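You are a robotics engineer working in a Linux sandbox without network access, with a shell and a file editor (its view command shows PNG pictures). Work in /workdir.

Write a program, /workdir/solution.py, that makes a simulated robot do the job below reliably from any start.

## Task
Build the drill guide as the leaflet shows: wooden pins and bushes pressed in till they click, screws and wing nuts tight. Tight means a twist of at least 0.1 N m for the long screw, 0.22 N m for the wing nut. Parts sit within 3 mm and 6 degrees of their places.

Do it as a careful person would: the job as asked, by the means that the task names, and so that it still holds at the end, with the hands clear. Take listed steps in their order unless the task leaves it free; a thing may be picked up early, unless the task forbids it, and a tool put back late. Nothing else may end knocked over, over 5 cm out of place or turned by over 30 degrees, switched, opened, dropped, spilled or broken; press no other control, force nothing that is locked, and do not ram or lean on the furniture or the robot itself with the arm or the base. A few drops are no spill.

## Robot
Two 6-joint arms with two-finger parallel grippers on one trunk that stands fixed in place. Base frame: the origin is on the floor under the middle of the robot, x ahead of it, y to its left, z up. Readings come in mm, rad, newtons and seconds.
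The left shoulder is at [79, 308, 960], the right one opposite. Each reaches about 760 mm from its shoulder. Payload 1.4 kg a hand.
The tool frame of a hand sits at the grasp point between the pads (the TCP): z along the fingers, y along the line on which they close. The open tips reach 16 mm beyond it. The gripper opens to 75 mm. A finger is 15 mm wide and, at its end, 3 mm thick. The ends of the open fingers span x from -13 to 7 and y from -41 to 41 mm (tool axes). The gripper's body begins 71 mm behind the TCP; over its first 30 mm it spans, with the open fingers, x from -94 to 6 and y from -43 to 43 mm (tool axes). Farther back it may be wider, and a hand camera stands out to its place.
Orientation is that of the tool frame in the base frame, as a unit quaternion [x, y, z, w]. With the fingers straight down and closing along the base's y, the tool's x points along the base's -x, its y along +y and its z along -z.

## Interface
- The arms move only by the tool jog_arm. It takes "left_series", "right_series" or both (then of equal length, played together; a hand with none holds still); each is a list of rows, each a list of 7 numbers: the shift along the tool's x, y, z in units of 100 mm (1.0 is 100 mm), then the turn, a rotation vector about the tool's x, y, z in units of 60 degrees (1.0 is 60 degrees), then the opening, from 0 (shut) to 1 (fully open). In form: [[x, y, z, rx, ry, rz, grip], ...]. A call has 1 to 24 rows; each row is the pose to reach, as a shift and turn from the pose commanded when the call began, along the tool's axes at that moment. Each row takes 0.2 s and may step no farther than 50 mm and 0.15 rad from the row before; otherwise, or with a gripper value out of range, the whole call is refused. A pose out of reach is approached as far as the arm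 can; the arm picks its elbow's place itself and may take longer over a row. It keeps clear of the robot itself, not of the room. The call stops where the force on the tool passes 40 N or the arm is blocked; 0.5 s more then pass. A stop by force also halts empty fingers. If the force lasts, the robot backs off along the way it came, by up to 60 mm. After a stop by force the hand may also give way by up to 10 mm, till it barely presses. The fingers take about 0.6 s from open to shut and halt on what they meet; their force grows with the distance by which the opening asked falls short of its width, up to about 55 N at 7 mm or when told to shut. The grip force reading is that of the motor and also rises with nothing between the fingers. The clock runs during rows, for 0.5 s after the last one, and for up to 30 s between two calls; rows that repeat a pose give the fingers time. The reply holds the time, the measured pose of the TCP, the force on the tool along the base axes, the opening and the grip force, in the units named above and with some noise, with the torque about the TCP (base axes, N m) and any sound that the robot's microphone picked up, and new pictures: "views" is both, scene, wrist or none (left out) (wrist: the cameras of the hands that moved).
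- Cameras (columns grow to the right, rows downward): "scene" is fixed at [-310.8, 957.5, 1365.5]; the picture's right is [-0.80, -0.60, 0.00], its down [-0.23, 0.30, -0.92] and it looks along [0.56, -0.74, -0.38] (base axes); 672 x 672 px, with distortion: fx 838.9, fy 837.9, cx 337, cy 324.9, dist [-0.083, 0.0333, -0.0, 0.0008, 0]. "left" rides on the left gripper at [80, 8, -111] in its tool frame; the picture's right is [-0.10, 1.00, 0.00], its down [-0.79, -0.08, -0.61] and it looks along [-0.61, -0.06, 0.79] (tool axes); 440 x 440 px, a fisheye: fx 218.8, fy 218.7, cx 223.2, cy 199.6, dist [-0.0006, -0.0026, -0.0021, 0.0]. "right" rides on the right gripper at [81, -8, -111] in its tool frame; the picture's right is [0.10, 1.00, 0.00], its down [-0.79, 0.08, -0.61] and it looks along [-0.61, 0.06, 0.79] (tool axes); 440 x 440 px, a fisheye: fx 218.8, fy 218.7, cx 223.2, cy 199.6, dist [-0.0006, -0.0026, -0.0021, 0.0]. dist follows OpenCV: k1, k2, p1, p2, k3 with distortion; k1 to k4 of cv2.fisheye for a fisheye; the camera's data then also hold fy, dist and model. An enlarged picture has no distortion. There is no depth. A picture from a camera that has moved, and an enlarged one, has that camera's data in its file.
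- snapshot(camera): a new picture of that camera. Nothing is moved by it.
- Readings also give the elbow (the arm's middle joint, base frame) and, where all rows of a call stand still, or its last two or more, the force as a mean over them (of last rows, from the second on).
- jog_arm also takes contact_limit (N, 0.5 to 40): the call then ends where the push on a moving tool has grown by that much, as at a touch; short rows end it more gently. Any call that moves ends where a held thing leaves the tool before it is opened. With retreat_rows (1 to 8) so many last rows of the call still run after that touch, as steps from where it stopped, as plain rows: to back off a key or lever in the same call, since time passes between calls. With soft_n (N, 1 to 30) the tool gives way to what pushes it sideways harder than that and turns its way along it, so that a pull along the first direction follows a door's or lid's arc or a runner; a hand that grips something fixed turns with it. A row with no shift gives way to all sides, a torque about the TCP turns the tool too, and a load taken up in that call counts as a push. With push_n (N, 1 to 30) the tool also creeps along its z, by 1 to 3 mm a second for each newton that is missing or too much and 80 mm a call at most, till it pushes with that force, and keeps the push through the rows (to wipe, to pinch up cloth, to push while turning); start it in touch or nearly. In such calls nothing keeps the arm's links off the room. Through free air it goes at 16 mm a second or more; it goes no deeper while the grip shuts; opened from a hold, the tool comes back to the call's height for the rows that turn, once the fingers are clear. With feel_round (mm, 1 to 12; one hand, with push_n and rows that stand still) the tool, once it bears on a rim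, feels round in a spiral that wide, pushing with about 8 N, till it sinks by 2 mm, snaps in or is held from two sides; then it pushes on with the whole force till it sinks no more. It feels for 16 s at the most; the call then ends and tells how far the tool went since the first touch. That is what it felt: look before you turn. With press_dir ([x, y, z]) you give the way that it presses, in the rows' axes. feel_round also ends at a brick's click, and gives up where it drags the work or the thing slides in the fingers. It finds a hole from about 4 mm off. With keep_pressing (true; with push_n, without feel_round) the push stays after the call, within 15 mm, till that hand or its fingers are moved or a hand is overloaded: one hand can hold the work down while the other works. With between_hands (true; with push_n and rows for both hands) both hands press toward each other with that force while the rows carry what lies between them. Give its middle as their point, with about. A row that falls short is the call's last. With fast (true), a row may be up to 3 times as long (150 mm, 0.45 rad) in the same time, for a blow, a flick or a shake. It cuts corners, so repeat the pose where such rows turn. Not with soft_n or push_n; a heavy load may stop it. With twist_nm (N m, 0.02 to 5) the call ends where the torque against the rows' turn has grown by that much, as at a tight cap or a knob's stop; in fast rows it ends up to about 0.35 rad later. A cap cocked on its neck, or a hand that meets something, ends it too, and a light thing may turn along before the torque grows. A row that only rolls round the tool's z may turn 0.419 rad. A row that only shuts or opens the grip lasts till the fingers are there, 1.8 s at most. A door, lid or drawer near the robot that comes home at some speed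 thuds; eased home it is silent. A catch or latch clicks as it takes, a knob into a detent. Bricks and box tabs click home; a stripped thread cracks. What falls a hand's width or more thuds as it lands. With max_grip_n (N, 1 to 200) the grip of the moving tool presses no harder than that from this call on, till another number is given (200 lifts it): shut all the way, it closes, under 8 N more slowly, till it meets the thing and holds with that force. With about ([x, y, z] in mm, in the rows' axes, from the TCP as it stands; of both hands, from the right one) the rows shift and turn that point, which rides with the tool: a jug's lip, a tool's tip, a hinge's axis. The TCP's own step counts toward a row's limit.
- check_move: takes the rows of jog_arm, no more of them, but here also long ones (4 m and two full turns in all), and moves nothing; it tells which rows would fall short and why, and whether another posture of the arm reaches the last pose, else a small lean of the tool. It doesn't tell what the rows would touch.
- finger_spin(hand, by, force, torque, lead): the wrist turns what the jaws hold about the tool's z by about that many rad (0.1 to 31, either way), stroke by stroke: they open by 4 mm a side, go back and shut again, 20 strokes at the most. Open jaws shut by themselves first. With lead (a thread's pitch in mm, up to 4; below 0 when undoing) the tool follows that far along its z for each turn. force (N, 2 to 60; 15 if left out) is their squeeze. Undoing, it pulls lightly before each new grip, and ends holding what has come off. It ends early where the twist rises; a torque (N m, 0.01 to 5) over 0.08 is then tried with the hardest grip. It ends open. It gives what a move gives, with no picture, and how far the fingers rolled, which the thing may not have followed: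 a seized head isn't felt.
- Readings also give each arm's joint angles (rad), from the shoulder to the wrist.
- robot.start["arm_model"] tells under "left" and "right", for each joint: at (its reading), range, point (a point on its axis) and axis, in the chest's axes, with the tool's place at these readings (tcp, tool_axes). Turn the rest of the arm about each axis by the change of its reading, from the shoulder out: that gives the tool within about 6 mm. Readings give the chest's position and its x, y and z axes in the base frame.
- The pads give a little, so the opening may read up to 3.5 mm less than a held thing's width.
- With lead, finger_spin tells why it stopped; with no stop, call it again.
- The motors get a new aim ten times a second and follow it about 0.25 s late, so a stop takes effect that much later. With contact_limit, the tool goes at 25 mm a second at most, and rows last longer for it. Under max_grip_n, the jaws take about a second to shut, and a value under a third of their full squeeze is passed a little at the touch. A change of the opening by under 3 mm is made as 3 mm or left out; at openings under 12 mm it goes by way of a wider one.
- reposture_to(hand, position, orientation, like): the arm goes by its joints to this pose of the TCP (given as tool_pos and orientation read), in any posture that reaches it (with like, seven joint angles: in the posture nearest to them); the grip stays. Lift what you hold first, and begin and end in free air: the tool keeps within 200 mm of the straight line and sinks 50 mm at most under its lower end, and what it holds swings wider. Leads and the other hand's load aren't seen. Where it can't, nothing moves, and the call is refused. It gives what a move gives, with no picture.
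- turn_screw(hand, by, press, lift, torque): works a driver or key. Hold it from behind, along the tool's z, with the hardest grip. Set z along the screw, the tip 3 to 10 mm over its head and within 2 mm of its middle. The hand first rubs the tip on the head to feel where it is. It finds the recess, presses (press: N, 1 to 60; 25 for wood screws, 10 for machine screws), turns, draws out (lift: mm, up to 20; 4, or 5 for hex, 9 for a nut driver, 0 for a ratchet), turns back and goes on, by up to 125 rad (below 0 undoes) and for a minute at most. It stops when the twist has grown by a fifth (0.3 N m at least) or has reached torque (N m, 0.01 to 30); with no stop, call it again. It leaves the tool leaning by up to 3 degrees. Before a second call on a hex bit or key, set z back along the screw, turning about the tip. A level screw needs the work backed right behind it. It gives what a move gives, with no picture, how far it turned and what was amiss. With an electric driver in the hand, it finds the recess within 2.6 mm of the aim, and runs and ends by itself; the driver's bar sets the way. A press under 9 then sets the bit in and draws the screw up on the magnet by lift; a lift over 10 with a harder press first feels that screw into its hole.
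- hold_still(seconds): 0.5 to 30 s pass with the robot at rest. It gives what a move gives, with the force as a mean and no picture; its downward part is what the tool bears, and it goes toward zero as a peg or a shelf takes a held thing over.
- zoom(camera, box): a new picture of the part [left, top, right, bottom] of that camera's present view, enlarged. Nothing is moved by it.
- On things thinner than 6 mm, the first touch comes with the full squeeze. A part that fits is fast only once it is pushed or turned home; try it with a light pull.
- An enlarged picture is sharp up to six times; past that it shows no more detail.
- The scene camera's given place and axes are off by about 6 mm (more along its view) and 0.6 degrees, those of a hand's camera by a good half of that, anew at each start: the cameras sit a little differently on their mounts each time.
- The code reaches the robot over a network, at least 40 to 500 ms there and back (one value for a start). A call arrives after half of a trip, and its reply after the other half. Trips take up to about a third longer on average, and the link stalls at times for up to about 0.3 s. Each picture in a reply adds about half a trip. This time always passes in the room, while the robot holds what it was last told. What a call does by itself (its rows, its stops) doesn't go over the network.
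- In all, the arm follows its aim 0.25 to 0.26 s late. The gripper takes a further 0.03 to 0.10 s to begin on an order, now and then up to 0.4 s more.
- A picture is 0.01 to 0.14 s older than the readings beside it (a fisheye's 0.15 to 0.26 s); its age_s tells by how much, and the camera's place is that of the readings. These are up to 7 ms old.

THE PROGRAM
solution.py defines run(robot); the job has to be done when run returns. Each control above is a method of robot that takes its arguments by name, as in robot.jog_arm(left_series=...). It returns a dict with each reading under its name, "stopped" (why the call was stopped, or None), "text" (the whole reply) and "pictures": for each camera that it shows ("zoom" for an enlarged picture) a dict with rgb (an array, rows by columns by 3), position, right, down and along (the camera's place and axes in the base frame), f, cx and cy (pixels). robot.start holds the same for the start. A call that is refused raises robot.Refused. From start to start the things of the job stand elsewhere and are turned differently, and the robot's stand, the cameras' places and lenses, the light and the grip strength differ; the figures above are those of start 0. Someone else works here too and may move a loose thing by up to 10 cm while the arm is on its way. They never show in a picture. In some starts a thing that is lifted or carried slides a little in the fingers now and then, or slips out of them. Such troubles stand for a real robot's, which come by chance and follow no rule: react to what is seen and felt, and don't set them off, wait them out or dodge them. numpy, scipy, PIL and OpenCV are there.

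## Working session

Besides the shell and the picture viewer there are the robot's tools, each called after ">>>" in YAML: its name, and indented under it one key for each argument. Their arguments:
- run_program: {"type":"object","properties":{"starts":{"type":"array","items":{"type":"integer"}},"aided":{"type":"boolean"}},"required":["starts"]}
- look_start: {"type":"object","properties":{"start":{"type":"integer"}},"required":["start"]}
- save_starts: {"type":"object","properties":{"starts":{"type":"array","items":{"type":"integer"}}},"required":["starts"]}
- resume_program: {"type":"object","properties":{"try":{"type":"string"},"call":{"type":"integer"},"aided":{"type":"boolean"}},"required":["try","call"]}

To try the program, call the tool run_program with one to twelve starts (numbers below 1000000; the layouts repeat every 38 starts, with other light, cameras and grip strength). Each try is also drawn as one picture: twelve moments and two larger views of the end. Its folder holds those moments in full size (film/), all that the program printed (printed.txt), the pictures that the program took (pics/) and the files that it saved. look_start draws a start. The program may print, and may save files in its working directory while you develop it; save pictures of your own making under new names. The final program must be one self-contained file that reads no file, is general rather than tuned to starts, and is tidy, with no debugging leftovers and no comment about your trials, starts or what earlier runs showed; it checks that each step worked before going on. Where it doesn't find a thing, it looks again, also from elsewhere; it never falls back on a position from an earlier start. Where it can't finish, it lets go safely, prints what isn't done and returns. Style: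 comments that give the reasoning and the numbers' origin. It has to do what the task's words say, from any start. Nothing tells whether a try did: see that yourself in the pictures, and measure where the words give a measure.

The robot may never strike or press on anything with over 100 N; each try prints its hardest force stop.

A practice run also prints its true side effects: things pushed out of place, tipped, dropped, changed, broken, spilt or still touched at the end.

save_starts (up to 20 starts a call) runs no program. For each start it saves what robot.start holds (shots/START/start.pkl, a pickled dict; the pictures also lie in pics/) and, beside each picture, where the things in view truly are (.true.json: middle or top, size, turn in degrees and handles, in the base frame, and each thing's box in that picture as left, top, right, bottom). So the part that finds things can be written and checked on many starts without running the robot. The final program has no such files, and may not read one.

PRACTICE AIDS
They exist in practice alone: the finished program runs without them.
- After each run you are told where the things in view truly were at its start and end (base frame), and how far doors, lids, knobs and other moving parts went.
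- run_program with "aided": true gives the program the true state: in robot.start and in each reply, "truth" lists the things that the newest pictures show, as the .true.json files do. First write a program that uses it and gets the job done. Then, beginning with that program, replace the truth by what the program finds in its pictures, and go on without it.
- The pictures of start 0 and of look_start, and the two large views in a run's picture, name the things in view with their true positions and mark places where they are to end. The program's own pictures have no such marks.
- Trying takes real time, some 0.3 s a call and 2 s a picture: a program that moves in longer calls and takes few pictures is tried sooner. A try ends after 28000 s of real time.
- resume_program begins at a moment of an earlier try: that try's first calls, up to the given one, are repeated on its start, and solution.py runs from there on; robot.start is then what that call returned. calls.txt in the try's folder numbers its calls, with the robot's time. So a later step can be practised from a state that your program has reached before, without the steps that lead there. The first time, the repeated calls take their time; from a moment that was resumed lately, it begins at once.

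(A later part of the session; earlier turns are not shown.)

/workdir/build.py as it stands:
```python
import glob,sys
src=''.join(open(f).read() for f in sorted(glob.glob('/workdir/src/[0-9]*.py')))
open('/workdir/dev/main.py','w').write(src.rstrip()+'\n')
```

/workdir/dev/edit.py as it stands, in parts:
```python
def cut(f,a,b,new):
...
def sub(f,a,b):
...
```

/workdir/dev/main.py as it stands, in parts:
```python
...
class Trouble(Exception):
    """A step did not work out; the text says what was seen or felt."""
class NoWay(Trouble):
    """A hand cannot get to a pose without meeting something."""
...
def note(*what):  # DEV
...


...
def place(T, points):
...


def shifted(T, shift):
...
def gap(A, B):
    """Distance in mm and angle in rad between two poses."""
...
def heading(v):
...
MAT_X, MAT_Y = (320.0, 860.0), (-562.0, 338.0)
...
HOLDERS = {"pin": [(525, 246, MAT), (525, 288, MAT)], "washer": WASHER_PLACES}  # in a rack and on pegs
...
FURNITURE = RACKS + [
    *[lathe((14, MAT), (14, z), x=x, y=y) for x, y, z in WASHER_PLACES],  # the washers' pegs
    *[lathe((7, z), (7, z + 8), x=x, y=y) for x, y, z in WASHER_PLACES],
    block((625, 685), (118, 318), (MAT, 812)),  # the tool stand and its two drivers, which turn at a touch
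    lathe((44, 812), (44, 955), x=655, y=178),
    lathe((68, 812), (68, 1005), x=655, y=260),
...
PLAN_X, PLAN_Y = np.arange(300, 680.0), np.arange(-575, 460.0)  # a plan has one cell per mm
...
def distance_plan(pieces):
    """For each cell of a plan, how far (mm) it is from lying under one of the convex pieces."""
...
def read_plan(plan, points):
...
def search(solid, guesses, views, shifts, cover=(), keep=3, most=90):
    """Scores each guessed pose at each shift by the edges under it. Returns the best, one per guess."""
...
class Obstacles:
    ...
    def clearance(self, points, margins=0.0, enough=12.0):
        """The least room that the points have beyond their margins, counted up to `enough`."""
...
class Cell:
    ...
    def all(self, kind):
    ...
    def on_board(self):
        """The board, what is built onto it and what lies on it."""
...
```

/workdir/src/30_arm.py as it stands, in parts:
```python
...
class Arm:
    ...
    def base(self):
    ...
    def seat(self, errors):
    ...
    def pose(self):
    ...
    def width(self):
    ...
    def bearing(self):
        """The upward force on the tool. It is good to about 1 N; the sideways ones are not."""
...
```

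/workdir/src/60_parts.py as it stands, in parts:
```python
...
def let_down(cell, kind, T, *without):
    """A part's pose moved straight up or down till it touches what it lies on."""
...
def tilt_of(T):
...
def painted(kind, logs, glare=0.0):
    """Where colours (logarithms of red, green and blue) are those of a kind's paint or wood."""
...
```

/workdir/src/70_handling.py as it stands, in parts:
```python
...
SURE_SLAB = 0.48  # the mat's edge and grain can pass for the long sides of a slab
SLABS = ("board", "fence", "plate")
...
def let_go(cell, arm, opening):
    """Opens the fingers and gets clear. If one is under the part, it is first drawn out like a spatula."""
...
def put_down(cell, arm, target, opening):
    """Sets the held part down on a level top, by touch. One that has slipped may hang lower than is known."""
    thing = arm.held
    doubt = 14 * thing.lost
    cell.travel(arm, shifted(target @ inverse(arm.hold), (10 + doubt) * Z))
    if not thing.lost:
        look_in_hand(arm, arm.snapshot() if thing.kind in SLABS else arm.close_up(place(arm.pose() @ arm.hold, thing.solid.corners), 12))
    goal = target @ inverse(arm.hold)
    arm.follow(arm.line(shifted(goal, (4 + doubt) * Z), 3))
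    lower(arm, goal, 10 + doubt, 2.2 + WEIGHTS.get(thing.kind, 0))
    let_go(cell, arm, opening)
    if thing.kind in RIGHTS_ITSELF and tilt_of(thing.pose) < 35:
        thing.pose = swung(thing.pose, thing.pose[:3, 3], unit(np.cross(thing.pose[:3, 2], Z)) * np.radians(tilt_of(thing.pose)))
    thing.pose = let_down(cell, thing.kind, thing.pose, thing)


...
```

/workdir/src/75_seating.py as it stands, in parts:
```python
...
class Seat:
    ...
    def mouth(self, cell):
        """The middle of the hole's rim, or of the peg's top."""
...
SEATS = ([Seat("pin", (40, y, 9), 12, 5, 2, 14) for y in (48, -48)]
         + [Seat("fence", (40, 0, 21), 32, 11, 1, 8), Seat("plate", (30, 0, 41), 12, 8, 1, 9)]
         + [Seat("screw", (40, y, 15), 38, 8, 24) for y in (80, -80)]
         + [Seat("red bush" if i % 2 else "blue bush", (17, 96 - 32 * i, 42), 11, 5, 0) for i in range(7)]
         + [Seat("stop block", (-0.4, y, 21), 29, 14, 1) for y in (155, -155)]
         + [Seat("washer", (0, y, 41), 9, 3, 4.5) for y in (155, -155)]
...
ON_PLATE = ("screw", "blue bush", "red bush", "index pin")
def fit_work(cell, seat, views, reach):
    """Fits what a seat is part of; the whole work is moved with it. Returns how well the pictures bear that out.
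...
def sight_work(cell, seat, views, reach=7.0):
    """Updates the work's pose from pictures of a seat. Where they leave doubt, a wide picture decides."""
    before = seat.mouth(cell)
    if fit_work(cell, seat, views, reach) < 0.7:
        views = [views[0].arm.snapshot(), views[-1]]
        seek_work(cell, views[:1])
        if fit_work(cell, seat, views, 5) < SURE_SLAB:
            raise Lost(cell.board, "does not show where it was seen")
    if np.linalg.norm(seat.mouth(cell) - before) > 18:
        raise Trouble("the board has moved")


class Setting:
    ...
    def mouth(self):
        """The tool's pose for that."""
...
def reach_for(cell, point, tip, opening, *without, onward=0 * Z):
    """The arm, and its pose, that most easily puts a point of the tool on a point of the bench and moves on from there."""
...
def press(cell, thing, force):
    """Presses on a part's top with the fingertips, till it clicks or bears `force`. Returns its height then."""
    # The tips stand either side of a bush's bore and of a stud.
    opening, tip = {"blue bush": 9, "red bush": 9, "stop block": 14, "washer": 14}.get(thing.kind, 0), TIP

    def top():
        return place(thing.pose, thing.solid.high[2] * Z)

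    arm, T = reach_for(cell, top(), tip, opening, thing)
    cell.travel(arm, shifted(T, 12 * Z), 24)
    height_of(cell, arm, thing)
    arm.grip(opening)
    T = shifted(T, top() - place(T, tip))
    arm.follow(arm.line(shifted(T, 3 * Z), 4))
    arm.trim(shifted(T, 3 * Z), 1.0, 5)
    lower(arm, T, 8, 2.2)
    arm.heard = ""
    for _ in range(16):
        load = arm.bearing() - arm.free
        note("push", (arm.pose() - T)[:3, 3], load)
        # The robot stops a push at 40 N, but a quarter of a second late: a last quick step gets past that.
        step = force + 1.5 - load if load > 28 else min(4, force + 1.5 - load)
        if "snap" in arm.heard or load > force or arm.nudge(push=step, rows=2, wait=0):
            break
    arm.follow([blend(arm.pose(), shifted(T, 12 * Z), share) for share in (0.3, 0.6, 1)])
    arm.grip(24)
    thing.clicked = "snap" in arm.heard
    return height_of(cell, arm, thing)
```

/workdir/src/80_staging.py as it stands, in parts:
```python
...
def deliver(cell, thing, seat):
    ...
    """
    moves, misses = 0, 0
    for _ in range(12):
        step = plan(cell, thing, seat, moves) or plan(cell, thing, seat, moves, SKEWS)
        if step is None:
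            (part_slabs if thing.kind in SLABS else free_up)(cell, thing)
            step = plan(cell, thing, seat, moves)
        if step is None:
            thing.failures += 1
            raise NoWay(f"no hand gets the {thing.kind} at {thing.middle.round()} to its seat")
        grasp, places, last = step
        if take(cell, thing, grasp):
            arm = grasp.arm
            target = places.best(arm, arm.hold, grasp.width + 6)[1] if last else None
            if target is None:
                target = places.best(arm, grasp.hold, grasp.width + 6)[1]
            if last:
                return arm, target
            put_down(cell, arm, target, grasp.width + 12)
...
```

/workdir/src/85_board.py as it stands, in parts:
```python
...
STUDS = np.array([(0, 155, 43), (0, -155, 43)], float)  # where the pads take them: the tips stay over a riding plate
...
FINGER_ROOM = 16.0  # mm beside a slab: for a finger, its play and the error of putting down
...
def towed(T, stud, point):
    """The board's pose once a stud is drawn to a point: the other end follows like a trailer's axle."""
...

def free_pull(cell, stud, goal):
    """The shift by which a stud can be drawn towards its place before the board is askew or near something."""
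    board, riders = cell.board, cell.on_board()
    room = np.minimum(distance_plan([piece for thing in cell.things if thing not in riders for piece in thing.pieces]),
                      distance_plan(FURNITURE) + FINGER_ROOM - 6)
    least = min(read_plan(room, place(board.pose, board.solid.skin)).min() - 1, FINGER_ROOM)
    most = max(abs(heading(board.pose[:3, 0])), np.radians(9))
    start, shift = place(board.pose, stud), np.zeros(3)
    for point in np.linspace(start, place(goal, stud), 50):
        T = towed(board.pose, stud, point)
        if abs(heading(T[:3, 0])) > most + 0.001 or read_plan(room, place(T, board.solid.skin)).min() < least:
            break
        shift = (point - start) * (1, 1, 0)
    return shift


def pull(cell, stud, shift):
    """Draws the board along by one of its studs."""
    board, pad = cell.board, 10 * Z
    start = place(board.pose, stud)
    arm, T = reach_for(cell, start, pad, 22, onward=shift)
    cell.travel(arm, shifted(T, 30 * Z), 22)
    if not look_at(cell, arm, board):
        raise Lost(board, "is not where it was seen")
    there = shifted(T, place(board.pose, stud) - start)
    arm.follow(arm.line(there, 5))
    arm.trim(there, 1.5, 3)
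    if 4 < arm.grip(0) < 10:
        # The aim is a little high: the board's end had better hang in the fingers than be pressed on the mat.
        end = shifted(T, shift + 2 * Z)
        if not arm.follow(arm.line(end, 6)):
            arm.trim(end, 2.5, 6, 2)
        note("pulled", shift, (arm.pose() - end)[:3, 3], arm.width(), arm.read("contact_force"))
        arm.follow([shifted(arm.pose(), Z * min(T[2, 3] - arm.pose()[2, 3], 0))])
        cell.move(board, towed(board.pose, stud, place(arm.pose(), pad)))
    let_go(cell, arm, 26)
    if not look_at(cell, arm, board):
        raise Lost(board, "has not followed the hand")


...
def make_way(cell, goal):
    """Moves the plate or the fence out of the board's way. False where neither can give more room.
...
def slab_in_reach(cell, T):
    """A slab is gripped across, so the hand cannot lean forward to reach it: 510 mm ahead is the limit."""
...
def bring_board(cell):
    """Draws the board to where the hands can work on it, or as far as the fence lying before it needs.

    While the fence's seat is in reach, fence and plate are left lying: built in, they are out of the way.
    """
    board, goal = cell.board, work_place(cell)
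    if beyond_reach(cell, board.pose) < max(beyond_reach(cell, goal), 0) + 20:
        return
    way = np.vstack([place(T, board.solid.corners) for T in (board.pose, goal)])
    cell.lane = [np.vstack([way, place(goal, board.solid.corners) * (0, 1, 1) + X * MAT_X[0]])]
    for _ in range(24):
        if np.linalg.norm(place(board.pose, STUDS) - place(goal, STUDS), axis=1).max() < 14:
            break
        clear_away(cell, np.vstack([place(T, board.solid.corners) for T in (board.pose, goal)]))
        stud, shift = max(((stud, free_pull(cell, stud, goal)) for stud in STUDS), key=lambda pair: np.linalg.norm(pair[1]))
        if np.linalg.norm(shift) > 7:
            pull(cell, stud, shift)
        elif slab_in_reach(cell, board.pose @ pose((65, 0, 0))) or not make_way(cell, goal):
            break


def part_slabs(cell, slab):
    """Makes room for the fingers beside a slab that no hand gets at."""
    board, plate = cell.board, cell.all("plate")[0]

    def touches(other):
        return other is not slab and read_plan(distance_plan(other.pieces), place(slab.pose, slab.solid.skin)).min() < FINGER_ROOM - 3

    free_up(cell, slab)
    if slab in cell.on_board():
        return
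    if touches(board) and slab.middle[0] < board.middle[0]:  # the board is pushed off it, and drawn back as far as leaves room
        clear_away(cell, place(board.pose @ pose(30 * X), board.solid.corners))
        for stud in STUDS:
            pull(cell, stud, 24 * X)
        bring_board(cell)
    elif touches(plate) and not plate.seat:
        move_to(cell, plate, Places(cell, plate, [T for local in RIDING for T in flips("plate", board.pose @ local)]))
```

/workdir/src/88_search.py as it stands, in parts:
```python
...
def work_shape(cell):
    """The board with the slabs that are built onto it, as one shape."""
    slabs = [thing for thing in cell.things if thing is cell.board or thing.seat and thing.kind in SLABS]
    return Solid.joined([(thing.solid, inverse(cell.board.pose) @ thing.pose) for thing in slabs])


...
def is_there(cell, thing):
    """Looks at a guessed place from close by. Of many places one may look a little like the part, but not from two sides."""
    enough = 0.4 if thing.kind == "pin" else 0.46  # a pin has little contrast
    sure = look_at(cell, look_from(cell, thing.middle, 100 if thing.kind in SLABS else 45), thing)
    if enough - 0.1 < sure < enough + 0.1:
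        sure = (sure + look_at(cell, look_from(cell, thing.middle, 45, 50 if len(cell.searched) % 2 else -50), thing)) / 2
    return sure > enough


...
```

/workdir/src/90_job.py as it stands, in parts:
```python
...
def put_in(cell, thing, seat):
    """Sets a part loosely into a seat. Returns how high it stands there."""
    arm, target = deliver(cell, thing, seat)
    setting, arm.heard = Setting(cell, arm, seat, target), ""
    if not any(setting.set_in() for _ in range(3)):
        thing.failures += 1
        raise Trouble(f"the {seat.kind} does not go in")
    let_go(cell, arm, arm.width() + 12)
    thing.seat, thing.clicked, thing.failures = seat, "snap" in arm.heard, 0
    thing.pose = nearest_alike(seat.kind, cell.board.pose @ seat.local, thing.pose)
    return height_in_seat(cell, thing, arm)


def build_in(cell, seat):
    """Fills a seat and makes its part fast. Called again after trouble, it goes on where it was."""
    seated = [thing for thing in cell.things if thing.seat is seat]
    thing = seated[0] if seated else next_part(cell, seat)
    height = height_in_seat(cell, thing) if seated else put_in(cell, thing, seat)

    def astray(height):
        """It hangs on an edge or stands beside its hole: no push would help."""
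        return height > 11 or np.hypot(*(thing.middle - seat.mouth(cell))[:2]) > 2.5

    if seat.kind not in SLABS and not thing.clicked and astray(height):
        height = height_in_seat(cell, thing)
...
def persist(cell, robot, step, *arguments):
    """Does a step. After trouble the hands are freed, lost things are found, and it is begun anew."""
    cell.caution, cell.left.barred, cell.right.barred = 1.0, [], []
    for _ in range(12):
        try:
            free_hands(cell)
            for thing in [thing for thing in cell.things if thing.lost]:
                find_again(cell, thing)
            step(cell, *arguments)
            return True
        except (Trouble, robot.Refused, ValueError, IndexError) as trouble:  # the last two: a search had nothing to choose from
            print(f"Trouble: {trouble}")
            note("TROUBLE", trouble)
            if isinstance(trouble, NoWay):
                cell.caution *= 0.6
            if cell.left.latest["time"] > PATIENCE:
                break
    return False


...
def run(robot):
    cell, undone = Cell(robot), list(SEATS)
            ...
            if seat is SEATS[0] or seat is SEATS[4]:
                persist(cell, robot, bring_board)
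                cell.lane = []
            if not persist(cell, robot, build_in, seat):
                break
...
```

```bash
cd /workdir && RUN=085 python dev/mshow.py 3 440 31:12 13 14 36:19 20 21; cat src/60_parts*
```

```text
# ======================================================================================
# Finding the loose parts
# ======================================================================================

# The tilts (degrees from upright) at which each kind can rest: on an end, on its side,
# on head and tip, or leaning on something.
TILTS = {
    "blue bush": (0, 25, 48, 72, 90, 180), "red bush": (0, 25, 48, 72, 90, 180),
    "index pin": (0, 30, 55, 75, 90, 180), "screw": (86, 70, 50, 29, 100), "pin": (90, 0),
    "wing nut": (90, 0, 120), "stop block": (0,), "washer": (0, 30), "fence": (0,), "plate": (0,),
}
PAINTED = {"blue bush", "red bush", "index pin", "stop block"}
ROUND = {"blue bush", "red bush", "index pin", "screw", "pin", "washer"}


def floor_at(cell, points, *without):
    """The height of what lies under each point: table, mat, or a slab lying on the mat."""
    on_mat = (points[:, 0] > MAT_X[0]) & (points[:, 1] > MAT_Y[0]) & (points[:, 1] < MAT_Y[1])
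    height = np.where(on_mat, MAT, TABLE)
    for thing in cell.things:
        if thing.kind in ("board", "fence", "plate") and thing not in without:
            corners = thing.solid.parts[0]
            local = place(inverse(thing.pose), points)
            top = thing.pose[2, 3] + corners[:, 2].max()
            above = (abs(local[:, :2]) < corners[:, :2].max(0)).all(1) & (points[:, 2] > top - 6)
            height = np.where(above, np.maximum(height, top), height)
    return height


def let_down(cell, kind, T, *without):
    """A part's pose moved straight up or down till it touches what it lies on."""
    for x, y, z in WASHER_PLACES:
        if kind == "washer" and np.hypot(T[0, 3] - x, T[1, 3] - y) < 14 and abs(T[2, 2]) > 0.95:
            return shifted(T, Z * (z - T[2, 3]))
    floor = floor_at(cell, place(T, SOLIDS[kind].middle[None]), *without)[0]
    return shifted(T, Z * (floor - place(T, SOLIDS[kind].corners)[:, 2].min()))


def resting(cell, kind, middle, tilt, yaw, *without, roll=0):
    """A part rolled about its z axis, tilted about its y axis, turned (degrees), and let down at a place."""
    axes = Rotation.from_euler("ZYZ", (yaw, tilt, roll), degrees=True).as_matrix()
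    return let_down(cell, kind, pose(middle, axes) @ pose(-SOLIDS[kind].middle), *without)


def rest_poses(cell, kind, middle, *without):
    """All the ways in which a part may rest about a place."""
    step = {"screw": 5, "stop block": 6}.get(kind, 15)
    poses = []
    for tilt in TILTS[kind]:
        level = tilt % 180 == 0
        yaws = [0] if level and kind in ROUND else range(0, 180 if level else 360, step)
        rolls = (0, -18, 18) if (kind, tilt) == ("wing nut", 90) else (0,)  # it rolls till a wing touches
        poses += [resting(cell, kind, middle, tilt, yaw, *without, roll=roll) for yaw in yaws for roll in rolls]
    return poses


def tilt_of(T):
    return np.degrees(np.arccos(np.clip(T[2, 2], -1, 1)))


def resting_freedom(kind, T, rays):
    """How a resting part's pose is uncertain. Along the rays it may move to make up for its size."""
    turns = [] if kind in ROUND else [0.15 * Z]
    if 10 < tilt_of(T) < 170:
        tipping = unit(np.cross(Z, T[:3, 2]))
        turns = [0.15 * Z, 0.1 * tipping] if kind in ROUND else [0.15 * Z, 0.01 * tipping, 0.03 * T[:3, 2]]
    return freedom((4 * X, 4 * Y, *rays), turns)


def neighbours(cell, thing, middle, reach=70):
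    """What may hide a part at this place, for `cover`."""
    near = [other for other in cell.things if other is not thing
            and np.linalg.norm(other.middle - middle) < other.solid.radius + reach]
    return [(other.solid, other.pose) for other in near] + [(RACK_SHAPES, np.eye(4))]


def painted(kind, logs, glare=0.0):
    """Where colours (logarithms of red, green and blue) are those of a kind's paint or wood."""
    red, green, blue = np.moveaxis(logs, -1, 0)
    return {"blue bush": np.minimum(blue - red - 0.45, blue - green - 0.15),
            "index pin": np.minimum(green - blue - 0.65, 0.4 - red + green),
            "pin": np.minimum(red - blue - 0.25, green)}.get(kind, red - green - 0.55) > -glare


def sureness(kind, T, support, views, cover):
    """0 to 1: the support of a pose, less where little of the part shows or its colour is missing."""
    solid, shares, colours = SOLIDS[kind], [], []
    for view in views:
        edges = solid.edges(place(inverse(T), view.eye))[0]
        shares.append(len(visible_edges(solid, T, view, cover, len(edges) + 1)[0]) / len(edges))
        if kind in PAINTED:
            head = solid.parts[-1]
            points = place(T, np.vstack([head.mean(0) + (head - head.mean(0)) * (s, s, 0.9) for s in (0.55, 0.85)]))
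            seen = view.shows(points) & ~screened(place(inverse(T), points), place(inverse(T), view.eye), solid.pieces[:-1])
            for other, there in cover:
                seen &= ~screened(place(inverse(there), points), place(inverse(there), view.eye), other.pieces)
            columns, rows = np.rint(view.pixels(points[seen])).astype(int).T
            colours += list(painted(kind, np.log(view.rgb[rows, columns] + 8.0), glare=0.25))
    colour = np.sum(colours) / (len(colours) + 1) if kind in PAINTED else 1
    return support * np.sqrt(min(np.mean(shares) / 0.8, 1)) * min(0.15 + colour, 1)


def trust_in_floor(ray):
    """How much of a part's range is told by what it rests on: all along a ray that falls by 37 degrees, none at 15.

    Along so flat a ray, the 3 mm by which the hand's height may be off would be 12 mm of range.
    """
    return np.clip((-ray[2] - 0.25) / 0.35, 0, 1)


def recognise(cell, kind, middle, views, shifts, thing=None):
    """The rest pose near a place that the pictures bear out best, how sure that is, and how much higher it seems."""
    solid, cover = SOLIDS[kind], neighbours(cell, thing, middle)
    others, ray = cell.obstacles(thing), unit(sum(unit(middle - view.eye) for view in views))
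    trust = trust_in_floor(ray)

    def refined(T):
        # A part's size in a picture is a poor guide to its range (3 % are 4 mm): what it rests on tells that.
        T, support = fit(solid, T, views, resting_freedom(kind, T, [ray, 2 * (1 - trust) * Z]), 2, cover)
        if 0.5 < tilt_of(T) < 12:  # nothing rests at so slight a tilt
            return refined(let_down(cell, kind, swung(T, place(T, solid.middle), np.cross(T[:3, 2], Z)), thing))
        height = (T - let_down(cell, kind, T, thing))[2, 3]
        rests = shifted(T, -height * (trust * ray / ray[2] + (1 - trust) * Z))
        points = place(rests, solid.skin)
        # The camera's place is good to some 3 mm, so the part may seem that far inside something, or off it.
        inside = max(-others.clearance(points) - 3, 0)
        along = (points - place(rests, solid.middle)) @ unit(T[:3, 2] * (1, 1, 0))
        unpropped = max(others.clearance(points[side * along > -1]) for side in (1, -1)) > 3.5
        balanced = kind == "wing nut" and abs(T[2, 1]) < 0.15 and 75 < tilt_of(T) < 105  # on its hub, it rolls
        doubt = 0.08 * inside + 0.12 * unpropped + 0.03 * max(abs(height) / max(-ray[2], 0.6) - 6, 0) + 0.04 * balanced
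        return rests, sureness(kind, T, support, views, cover) - doubt, (1 - trust) * height

    guesses = search(solid, rest_poses(cell, kind, middle, thing), views, shifts, cover, keep=12)
    if thing:
        guesses += search(solid, [let_down(cell, kind, thing.pose, thing)], views, shifts, cover)
    return max(map(refined, guesses), key=lambda result: result[1])


def peaks(values, spacing, least, most):
    """The highest values of a plan, a spacing apart, with their places."""
    values, found = values.copy(), []
    while len(found) < most and values.max() > least:
        i, j = np.unravel_index(values.argmax(), values.shape)
        found.append((values[i, j], np.array([PLAN_X[i], PLAN_Y[j], 0])))
        cv2.circle(values, (int(j), int(i)), spacing, 0, -1)
    return found


def disc(size):
    return cv2.getStructuringElement(cv2.MORPH_ELLIPSE, (size, size))


def gleams(plan, seen):
    """0 to 1 for bare metal: it is bluer than the mat, and has narrow highlights, as no shadow has."""
    # What runs on for 70 mm along x or y is the mat's edge or grain, so it is taken away.
    odd = [plan - median_filter(plan[::2, ::2], size).repeat(2, 0).repeat(2, 1)[:, :len(PLAN_Y)]
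           for size in ((35, 1, 1), (1, 35, 1))]
    hue = np.min([cv2.GaussianBlur(d @ (-0.4, -0.6, 1), (0, 0), 0.8) for d in odd], 0)
    narrow = cv2.morphologyEx(np.float32(np.where(seen, plan[..., 1], 3)), cv2.MORPH_TOPHAT, disc(9))
    highlight = np.min([narrow] + [abs(d[..., 1]) for d in odd], 0)
    seen = seen & (PLAN_X[:, None] > MAT_X[0] + 1) & (PLAN_Y > MAT_Y[0] + 3) & (plan @ (-1, 0, 1) < 0.5)
    return np.float32(np.clip(np.maximum(hue, 0) / 0.07 + highlight / 0.3 - 0.2, 0, 1) * seen)


def likely_places(cell, kind, views, most, slab=None):
    """Where a plan of the mat, or of a slab's top, shows a kind's colour or, for bare metal, a gleam of its shape."""
    level = slab.pieces[0][:, 2].max() if slab else MAT
    known = [piece for thing in cell.things for piece in thing.pieces if piece[:, 2].max() > level + 1]
    tray = block((560, 660), (343, 457), (TABLE, 754))  # it is as red as a bush, so it gets a wide berth
    plan, seen = mosaic(views, level + (4 if kind == "screw" else 10), known + FURNITURE + [tray])
    if slab:
        seen &= distance_plan(slab.pieces[:1]) < 1
    return [(likeness, point + Z * (level + 10)) for likeness, point in likely_cells(kind, plan * seen[..., None] if slab else plan, seen, most)]


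def likely_cells(kind, plan, seen, most):
    if kind in ("wing nut", "washer"):
        return peaks(cv2.GaussianBlur(gleams(plan, seen), (0, 0), 7), 28, 0.15, most)
    if kind == "screw":
        values, streaks = gleams(plan, seen), []
        x, y = np.mgrid[-20:21, -20:21]
        for yaw in np.radians(np.arange(0, 180, 12)):
            along, across = abs(x * np.cos(yaw) + y * np.sin(yaw)), abs(y * np.cos(yaw) - x * np.sin(yaw))
            bar, flanks = (along < 17) & (across < 2.6), (along < 14) & (across > 6) & (across < 12)
            streaks.append(cv2.filter2D(values, -1, np.float32(bar / bar.sum() - 1.5 * flanks / flanks.sum())))
        return peaks(np.max(streaks, 0), 22, 0.12, most)
    colour = painted(kind, plan)
    # Stop blocks and red bushes differ in size: only a block, its hole filled, holds a 31 mm disc.
    wide = cv2.morphologyEx(np.uint8(binary_fill_holes(colour)), cv2.MORPH_OPEN, disc(31))
    colour = wide if kind == "stop block" else colour & (cv2.dilate(wide, disc(25)) == 0)
    size = 12 if kind == "stop block" else 5
    return peaks(cv2.GaussianBlur(np.float32(colour), (0, 0), size), 3 * size, 0.2, most)


def best_views(views, point, count=3):
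    around = point + circle(12, 0, count=6)
    merit = [view.shows(around).mean() ** 2 * view.scale(point) * unit(view.eye - point)[2] for view in views]
    return [views[i] for i in np.argsort(merit)[::-1][:count] if merit[i] > 0.6 * max(merit) > 0]


def find_parts(cell, kind, count, views, on_slabs=False):
    """Up to `count` parts of a kind that the cell does not know of yet: first the clearest, last where it has searched."""
    searched = np.reshape([point for other, point in cell.searched if other == kind], (-1, 3))
    found, places = [], likely_places(cell, kind, views, count + 3 + min(len(searched), 8))
    for slab in (thing for thing in cell.things if on_slabs and thing.kind in SLABS):
        places += likely_places(cell, kind, views, 2, slab)
    for likeness, middle in places:
        chosen = best_views(views, middle)
        if chosen:
            T, support, _ = recognise(cell, kind, middle, chosen, grid(10, 1.5))
            thing = Thing(kind, T)
            found.append((likeness * support * 0.6 ** (np.linalg.norm(searched - thing.middle, axis=1) < 15).sum(), thing))
            note("candidate", kind, thing.middle, round(tilt_of(T)), likeness, support)
    things = []
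    for _, thing in sorted(found, key=lambda result: -result[0]):
        if all(np.linalg.norm(thing.middle - other.middle) > 14 for other in things + cell.things):
            things.append(thing)
    return things[:count]
```

View /tmp/m.png

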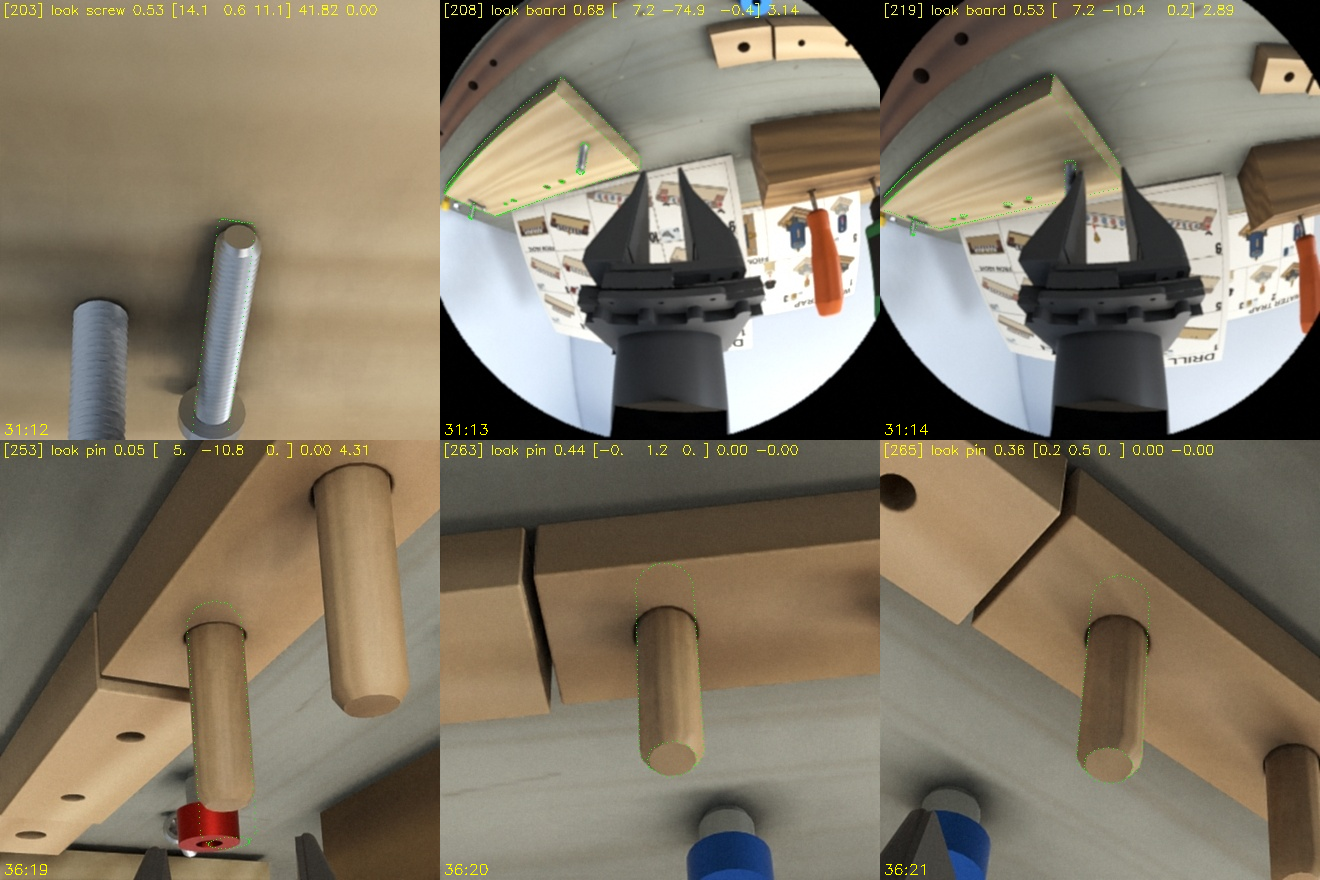

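```bash
cd /workdir && cat > dev/presses.py <<'E'
import re,glob,numpy as np
rows=[]
for f in sorted(glob.glob('/workdir/runs/08[25]_start*/log.txt')):
    cur=[]; snap=False
    for l in open(f):
        if 'NOTE' not in l: continue
        m=re.search(r'\[(\d+)\] push \[([^\]]*)\] (\S+)',l)
        if m: cur.append([int(m[1])]+[float(x) for x in m[2].split()]+[float(m[3])]); continue
        if 'HEARD' in l: snap=True; continue
        if cur and ' high ' in l:
            a=np.array(cur); lat=np.hypot(*(a[:,1:3]-a[0,1:3]).T); st=np.hypot(*np.diff(a[:,1:3],axis=0).T) if len(a)>1 else np.zeros(1)
            rows.append((lat.max(),f.split('/')[3],int(a[0,0]),l.split(' high ')[1][:9],a[:,4].max(),st.max(),snap,np.c_[lat,a[:,4]].round().astype(int).tolist())); cur=[]
        if not cur: snap=False
rows.sort(reverse=True); print(len(rows),np.percentile([r[0] for r in rows],[10,50,75,90,95]).round(1))
for r in rows[:22]: print('%.1f %s %d %s F%.0f step %.1f %s'%r[:7],str(r[7]).replace(', ',' ').replace('] [','|'))
E
python dev/presses.py; grep -n "HOLDERS\|RACK_SHAPES" src/*.py | head; grep -n "DEV" src/*.py; sed -n 1,40p src/10_geometry.py
```

```text
165 [1.6 2.7 3.9 7.5 9.6]
35.5 085_start36 429 pin 0.78  F25 step 24.5 False [[0 3|1 7|4 12|28 15|30 17|33 21|36 25]]
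35.4 085_start36 352 pin 0.80  F24 step 26.3 False [[0 2|1 6|27 11|28 10|30 16|33 20|35 24]]
30.8 085_start36 379 pin 0.86  F24 step 17.0 False [[0 3|1 5|6 11|23 12|25 16|28 21|31 24]]
30.7 085_start36 405 pin 0.72  F23 step 19.2 False [[0 3|4 6|23 9|25 11|27 15|29 19|31 23]]
30.3 085_start36 330 pin 0.76  F23 step 13.8 False [[0 4|4 4|11 6|24 11|26 17|29 21|30 23]]
12.5 082_start25 281 pin 0.87  F33 step 4.2 False [[0 2|1 7|1 9|5 14|6 18|9 21|10 24|12 29|12 33]]
10.1 082_start23 219 pin 0.82  F33 step 2.3 False [[0 3|0 7|1 10|3 13|3 18|5 22|7 26|9 30|10 33]]
9.9 082_start25 312 pin 0.88  F32 step 2.9 True [[0 4|1 7|1 10|2 14|4 16|6 20|7 26|9 27|10 32]]
9.6 085_start59 140 pin 0.86  F35 step 3.3 False [[0 2|1 6|1 10|3 13|3 17|4 21|7 25|8 29|10 32|10 35]]
9.5 082_start30 302 pin 0.95  F26 step 3.8 True [[0 3|2 6|1 10|1 16|3 20|6 22|10 26]]
9.1 085_start59 258 pin 0.87  F35 step 2.8 False [[0 3|1 7|1 11|3 13|4 20|6 22|6 27|9 28|9 35]]
8.5 085_start65 578 blue bush F35 step 1.9 True [[0 3|2 6|3 10|3 15|3 18|5 23|6 26|8 28|8 35]]
8.3 085_start59 163 pin 0.85  F29 step 2.5 True [[0 3|1 6|1 9|2 14|3 18|4 22|6 25|8 29]]
8.1 082_start23 242 pin 0.82  F29 step 3.1 False [[0 4|1 6|1 11|2 15|2 18|4 23|5 26|8 29]]
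8.0 082_start24 269 pin 0.91  F32 step 2.1 True [[0 3|0 5|1 11|2 15|4 17|5 20|6 24|8 28|8 32]]
8.0 082_start23 152 pin 0.86  F22 step 3.8 True [[0 4|0 9|2 12|3 17|4 21|8 22]]
7.5 082_start24 188 pin 0.91  F19 step 3.0 True [[0 3|1 5|2 12|3 13|5 17|7 19]]
7.5 085_start22 255 pin 0.91  F19 step 4.1 True [[0 3|1 5|2 10|6 14|7 19]]
7.4 082_start28 367 pin 0.89  F27 step 2.8 True [[0 3|1 6|1 11|2 16|4 18|5 22|7 27]]
7.3 085_start32 694 red bush  F27 step 2.8 True [[0 3|2 8|3 9|4 15|4 20|7 23|7 27]]
7.3 082_start27 288 pin 0.87  F33 step 2.3 False [[0 3|2 6|1 9|2 14|3 18|4 21|5 26|7 29|7 33]]
6.8 085_start34 918 red bush  F33 step 2.3 False [[0 3|1 7|2 9|2 13|3 17|4 21|5 26|6 28|7 33]]
src/20_bench.py:51:HOLDERS = {"pin": [(525, 246, MAT), (525, 288, MAT)], "washer": WASHER_PLACES}  # in a rack and on pegs
src/20_bench.py:66:RACK_SHAPES = Solid(RACKS, spacing=10)
src/60_parts.py:74:    return [(other.solid, other.pose) for other in near] + [(RACK_SHAPES, np.eye(4))]
src/88_search.py:79:        holders = [pose(point) for point in HOLDERS.get(thing.kind, ()) if np.hypot(*(thing.middle - point)[:2]) < 30]
src/90_job.py:16:    cell.things += [Thing(kind, pose(point)) for kind, points in HOLDERS.items() for point in points]
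src/10_geometry.py:36:def note(*what):  # DEV
src/10_geometry.py:37:    pass  # DEV
src/30_arm.py:180:        if reply.get("heard"):  # DEV
src/30_arm.py:181:            note("HEARD", reply["heard"])  # DEV
src/78_turning.py:110:        start = angle  # DEV
"""Builds the drill guide of the leaflet with two soft arms and their hand cameras."""
import copy
import functools
import itertools

import cv2
import numpy as np
from scipy.ndimage import binary_fill_holes, map_coordinates, median_filter
from scipy.optimize import least_squares
from scipy.spatial import ConvexHull
from scipy.spatial.transform import Rotation

# ======================================================================================
# Poses: 4 x 4 matrices in mm
# ======================================================================================

X, Y, Z = np.eye(3)


class Trouble(Exception):
    """A step did not work out; the text says what was seen or felt."""


class NoWay(Trouble):
    """A hand cannot get to a pose without meeting something."""


class Lost(Trouble):
    """A part is not where it is thought to be."""

    def __init__(self, thing, how):
        super().__init__(f"the {thing.kind} {how}")
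        thing.lost = True


def note(*what):  # DEV
    pass  # DEV


def unit(v):
```

```bash
cd /workdir && cat > /tmp/e1.py <<'E'
import sys; sys.path.insert(0,'/workdir/dev')
from edit import *
# pressing
sub('75_seating.py','''    arm, T = reach_for(cell, top(), tip, opening, thing)
    cell.travel''','''    arm, T = reach_for(cell, top(), tip, opening, thing)
    if -T[2, 2] < np.cos(np.radians(38)):
        raise Trouble(f"the {thing.kind} is so far away that the fingers would skid off it")
    cell.travel''')
sub('75_seating.py','''    arm.heard = ""
    for _ in range(16):
        load = arm.bearing() - arm.free
        note("push", (arm.pose() - T)[:3, 3], load)
''','''    arm.heard, touched = "", arm.pose()
    for _ in range(16):
        load = arm.bearing() - arm.free
        note("push", (arm.pose() - T)[:3, 3], load)
        # The push bends the arm aside by up to 0.35 mm per N. More is a skid, and pushing on would end in a blow.
        if np.hypot(*(arm.pose() - touched)[:2, 3]) > 4 + 0.35 * load:
            break
''')
# pins in their rack, and on the table
sub('60_parts.py','''        inside = max(-others.clearance(points) - 3, 0)
''','''        racked = kind == "pin" and tilt_of(T) < 1 and np.hypot(*(HOLDERS[kind] - rests[:3, 3])[:, :2].T).min() < 15
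        inside = 0 if racked else max(-others.clearance(points) - 3, 0)
''')
sub('60_parts.py','''    colour = painted(kind, plan)
''','''    colour = painted(kind, plan)
    if kind == "pin":  # the table is of the same wood
        colour &= (PLAN_X[:, None] > MAT_X[0] + 5) & (PLAN_Y > MAT_Y[0] + 8) & (PLAN_Y < MAT_Y[1] - 8)
''')
sub('60_parts.py','"screw": (86, 70, 50, 29, 100)','"screw": (86, 70, 50, 29, 100, 180)')
sub('88_search.py','''    enough = 0.4 if thing.kind == "pin" else 0.46  # a pin has little contrast
''','''    enough = 0.43 if thing.kind == "pin" else 0.46  # a pin has little contrast
''')
# putting down
sub('70_handling.py','''    thing.pose = let_down(cell, thing.kind, thing.pose, thing)
''','''    thing.pose = let_down(cell, thing.kind, shifted(thing.pose, Z * (target - thing.pose)[2, 3]), thing)
''')
sub('80_staging.py','''            thing.failures += 1
            raise NoWay(''','''            thing.failures += 1
            thing.lost = thing.failures % 2 == 0 and not thing.seat  # it may lie otherwise than is thought
            raise NoWay(''')
# the work's shape
sub('88_search.py','''    """The board with the slabs that are built onto it, as one shape."""
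    slabs = [thing for thing in cell.things if thing is cell.board or thing.seat and thing.kind in SLABS]
''','''    """The board with the slabs that are built onto it or ride on it, as one shape."""
    slabs = [thing for thing in cell.on_board() if thing is cell.board
             or thing.kind in SLABS and not thing.lost and all(arm.held is not thing for arm in cell.arms)]
''')
# letting go of a screw
sub('90_job.py','''    let_go(cell, arm, arm.width() + 12)
    thing.seat, thing.clicked''','''    let_go(cell, arm, 26 if seat.kind == "screw" else arm.width() + 12)  # from a screw's shank the tips have to pass its head
    thing.seat, thing.clicked''')
# the board
cut('85_board.py','def free_pull(','def pull(','''def free_pull(cell, stud, end, berth):
    """The shift by which a stud can be drawn towards a point before the board is askew or near something.

    berth: what is kept from small parts that could not be cleared away.
    """
    board, others = cell.board, [thing for thing in cell.things if thing not in cell.on_board()]
    room = distance_plan(FURNITURE) - 6
    for thing in others:
        room = np.minimum(room, distance_plan(thing.pieces) - (FINGER_ROOM if thing.kind in SLABS else berth))
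    least = min(read_plan(room, place(board.pose, board.solid.skin)).min() - 1, 0)
    most = max(abs(heading(board.pose[:3, 0])), np.radians(9))
    start, shift = place(board.pose, stud), np.zeros(3)
    for point in np.linspace(start, end, 50):
        T = towed(board.pose, stud, point)
        if abs(heading(T[:3, 0])) > most + 0.001 or read_plan(room, place(T, board.solid.skin)).min() < least:
            break
        shift = (point - start) * (1, 1, 0)
    return shift


def pull_on(cell, goal, berth):
    """Makes the longest free pull towards a pose of the board. False where there is none."""
    stud, shift = max(((stud, free_pull(cell, stud, place(goal, stud), berth)) for stud in STUDS), key=lambda pair: np.linalg.norm(pair[1]))
    if np.linalg.norm(shift) > 7:
        pull(cell, stud, shift)
    return np.linalg.norm(shift) > 7


''')
sub('85_board.py','''    there = shifted(T, place(board.pose, stud) - start)
''','''    there = shifted(T, place(board.pose, stud) - start)
    if gap(there, T)[0] > 15:  # someone has moved it: the pull is planned anew
        return
''')
cut('85_board.py','''        stud, shift = max(((stud, free_pull(cell, stud, goal))''','def part_slabs(','''        if pull_on(cell, goal, 6):
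            continue
        # As a last means the board shoves along what no hand gets at.
        if slab_in_reach(cell, board.pose @ pose((65, 0, 0))) or not (make_way(cell, goal) or pull_on(cell, goal, -1)):
            break
    cell.lane = []


''')
sub('90_job.py','''                persist(cell, robot, bring_board)
                cell.lane = []
''','''                persist(cell, robot, bring_board)
''')
sub('90_job.py','''    cell.caution, cell.left.barred, cell.right.barred = 1.0, [], []
''','''    cell.caution, cell.lane, cell.left.barred, cell.right.barred = 1.0, [], [], []
''')
sub('90_job.py','''    seated = [thing for thing in cell.things if thing.seat is seat]
''','''    # 575 mm from its foot an arm leans its hand by 30 degrees. The board can be drawn while its studs are bare.
    if min(np.hypot(*(seat.mouth(cell) - arm.base())[:2]) for arm in cell.arms) > 575 and seat.kind in ("pin", *SLABS, *ON_PLATE[:3]):
        bring_board(cell)
    plate = cell.all("plate")[0]
    if seat.kind == "screw" and not plate.fast:
        build_in(cell, SEATS[3])
    seated = [thing for thing in cell.things if thing.seat is seat]
''')
sub('75_seating.py','''        if fit_work(cell, seat, views, 5) < SURE_SLAB:
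''','''        if fit_work(cell, seat, views, 5) < SURE_SLAB:
            if seat.kind == "screw":  # nothing holds the plate down yet: it may have been lifted on its pins
                cell.all("plate")[0].fast = False
''')
E
cat dev/edit.py; python /tmp/e1.py && python build.py && sed -n 125,150p src/85_board.py; grep -n "def distance_plan" -A14 src/*.py; grep -n "def lean_of" -A4 src/*.py; sed -n 95,125p src/78_turning.py
```

```text
def cut(f,a,b,new):
    f='/workdir/src/'+f; s=open(f).read(); i=s.index(a); j=s.index(b,i) if b else len(s); open(f,'w').write(s[:i]+new+s[j:])
def sub(f,a,b):
    f='/workdir/src/'+f; s=open(f).read(); assert s.count(a)==1,(f,a,s.count(a)); open(f,'w').write(s.replace(a,b))
            if move_to(cell, slab, Places(cell, slab, flips(slab.kind, T))):
                return True
    return False


def slab_in_reach(cell, T):
    """A slab is gripped across, so the hand cannot lean forward to reach it: 510 mm ahead is the limit."""
    return T[0, 3] - np.mean([arm.base()[0] for arm in cell.arms]) < 510


def bring_board(cell):
    """Draws the board to where the hands can work on it, or as far as the fence lying before it needs.

    While the fence's seat is in reach, fence and plate are left lying: built in, they are out of the way.
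    """
    board, goal = cell.board, work_place(cell)
    if beyond_reach(cell, board.pose) < max(beyond_reach(cell, goal), 0) + 20:
        return
    way = np.vstack([place(T, board.solid.corners) for T in (board.pose, goal)])
    cell.lane = [np.vstack([way, place(goal, board.solid.corners) * (0, 1, 1) + X * MAT_X[0]])]
    for _ in range(24):
        if np.linalg.norm(place(board.pose, STUDS) - place(goal, STUDS), axis=1).max() < 14:
            break
        clear_away(cell, np.vstack([place(T, board.solid.corners) for T in (board.pose, goal)]))
        if pull_on(cell, goal, 6):
            continue
src/40_views.py:173:def distance_plan(pieces):
src/40_views.py-174-    """For each cell of a plan, how far (mm) it is from lying under one of the convex pieces."""
src/40_views.py-175-    mask = np.zeros((len(PLAN_X), len(PLAN_Y)), np.uint8)
src/40_views.py-176-    for corners in pieces:
src/40_views.py-177-        cells = np.rint(corners[:, 1::-1] - (PLAN_Y[0], PLAN_X[0])).astype(np.int32)
src/40_views.py-178-        cv2.fillConvexPoly(mask, cv2.convexHull(cells), 1)
src/40_views.py-179-    return cv2.distanceTransform(1 - mask, cv2.DIST_L2, 5)
src/40_views.py-180-
src/40_views.py-181-
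src/40_views.py-182-def read_plan(plan, points):
src/40_views.py-183-    cells = np.clip(np.rint(points[..., :2] - (PLAN_X[0], PLAN_Y[0])), 0, np.subtract(plan.shape, 1)).astype(int)
src/40_views.py-184-    return plan[cells[..., 0], cells[..., 1]]
src/40_views.py-185-
src/40_views.py-186-
src/40_views.py-187-def mosaic(views, z, known=()):
src/65_grasps.py:27:def lean_of(T):
src/65_grasps.py-28-    return np.degrees(np.arctan2(-T[..., 2, 0], -T[..., 2, 2]))
src/65_grasps.py-29-
src/65_grasps.py-30-
src/65_grasps.py-31-def strain(arm, T):

    def sweep(start, end, height):
        return [tool(angle, height) for angle in np.linspace(start, end, int(np.ceil(abs(end - start) / STEP)) + 2)[1:]]

    def turned(T):
        return (np.degrees(heading(first[:3, 1]) - heading(T[:3, 1])) + 90) % 360 - 90

    cell.travel(arm, tool(0, 26), 50)
    for _ in range(20):  # the thread takes five turns
        height = height_of(cell, arm, thing)
        angle = np.clip((turned(thing.pose) + 110 + 45) % 180 - 45, 0, span)
        arm.follow(sweep(0, angle, height + 5))
        arm.trim(tool(angle, height), 1.2, 2, 3)
        width = arm.grip(0)
        arm.follow(sweep(angle, span, height - 0.5), wait=1, twist_nm=0.3)
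        start = angle  # DEV
        angle = turned(arm.pose())
        while arm.twist() < 0.58 and angle < span - 3:  # the roll joint's friction is 0.1 N m of that
            angle += 6
            arm.follow([tool(angle, height - 0.5)])
        tight = arm.twist() >= 0.58
        note("stroke", height, start, width, angle, (arm.pose() - tool(angle, height))[:3, 3], arm.bearing(), arm.twist(), arm.read("ft_torque")[2], arm.width())
        arm.follow([arm.pose()])
        arm.grip(50)
        if tight:
            break
        arm.follow(sweep(turned(arm.pose()), 0, height + 8)[::-2][::-1], fast=True)
    arm.rise(26)
    return tight and height_of(cell, arm, thing) < 2
```

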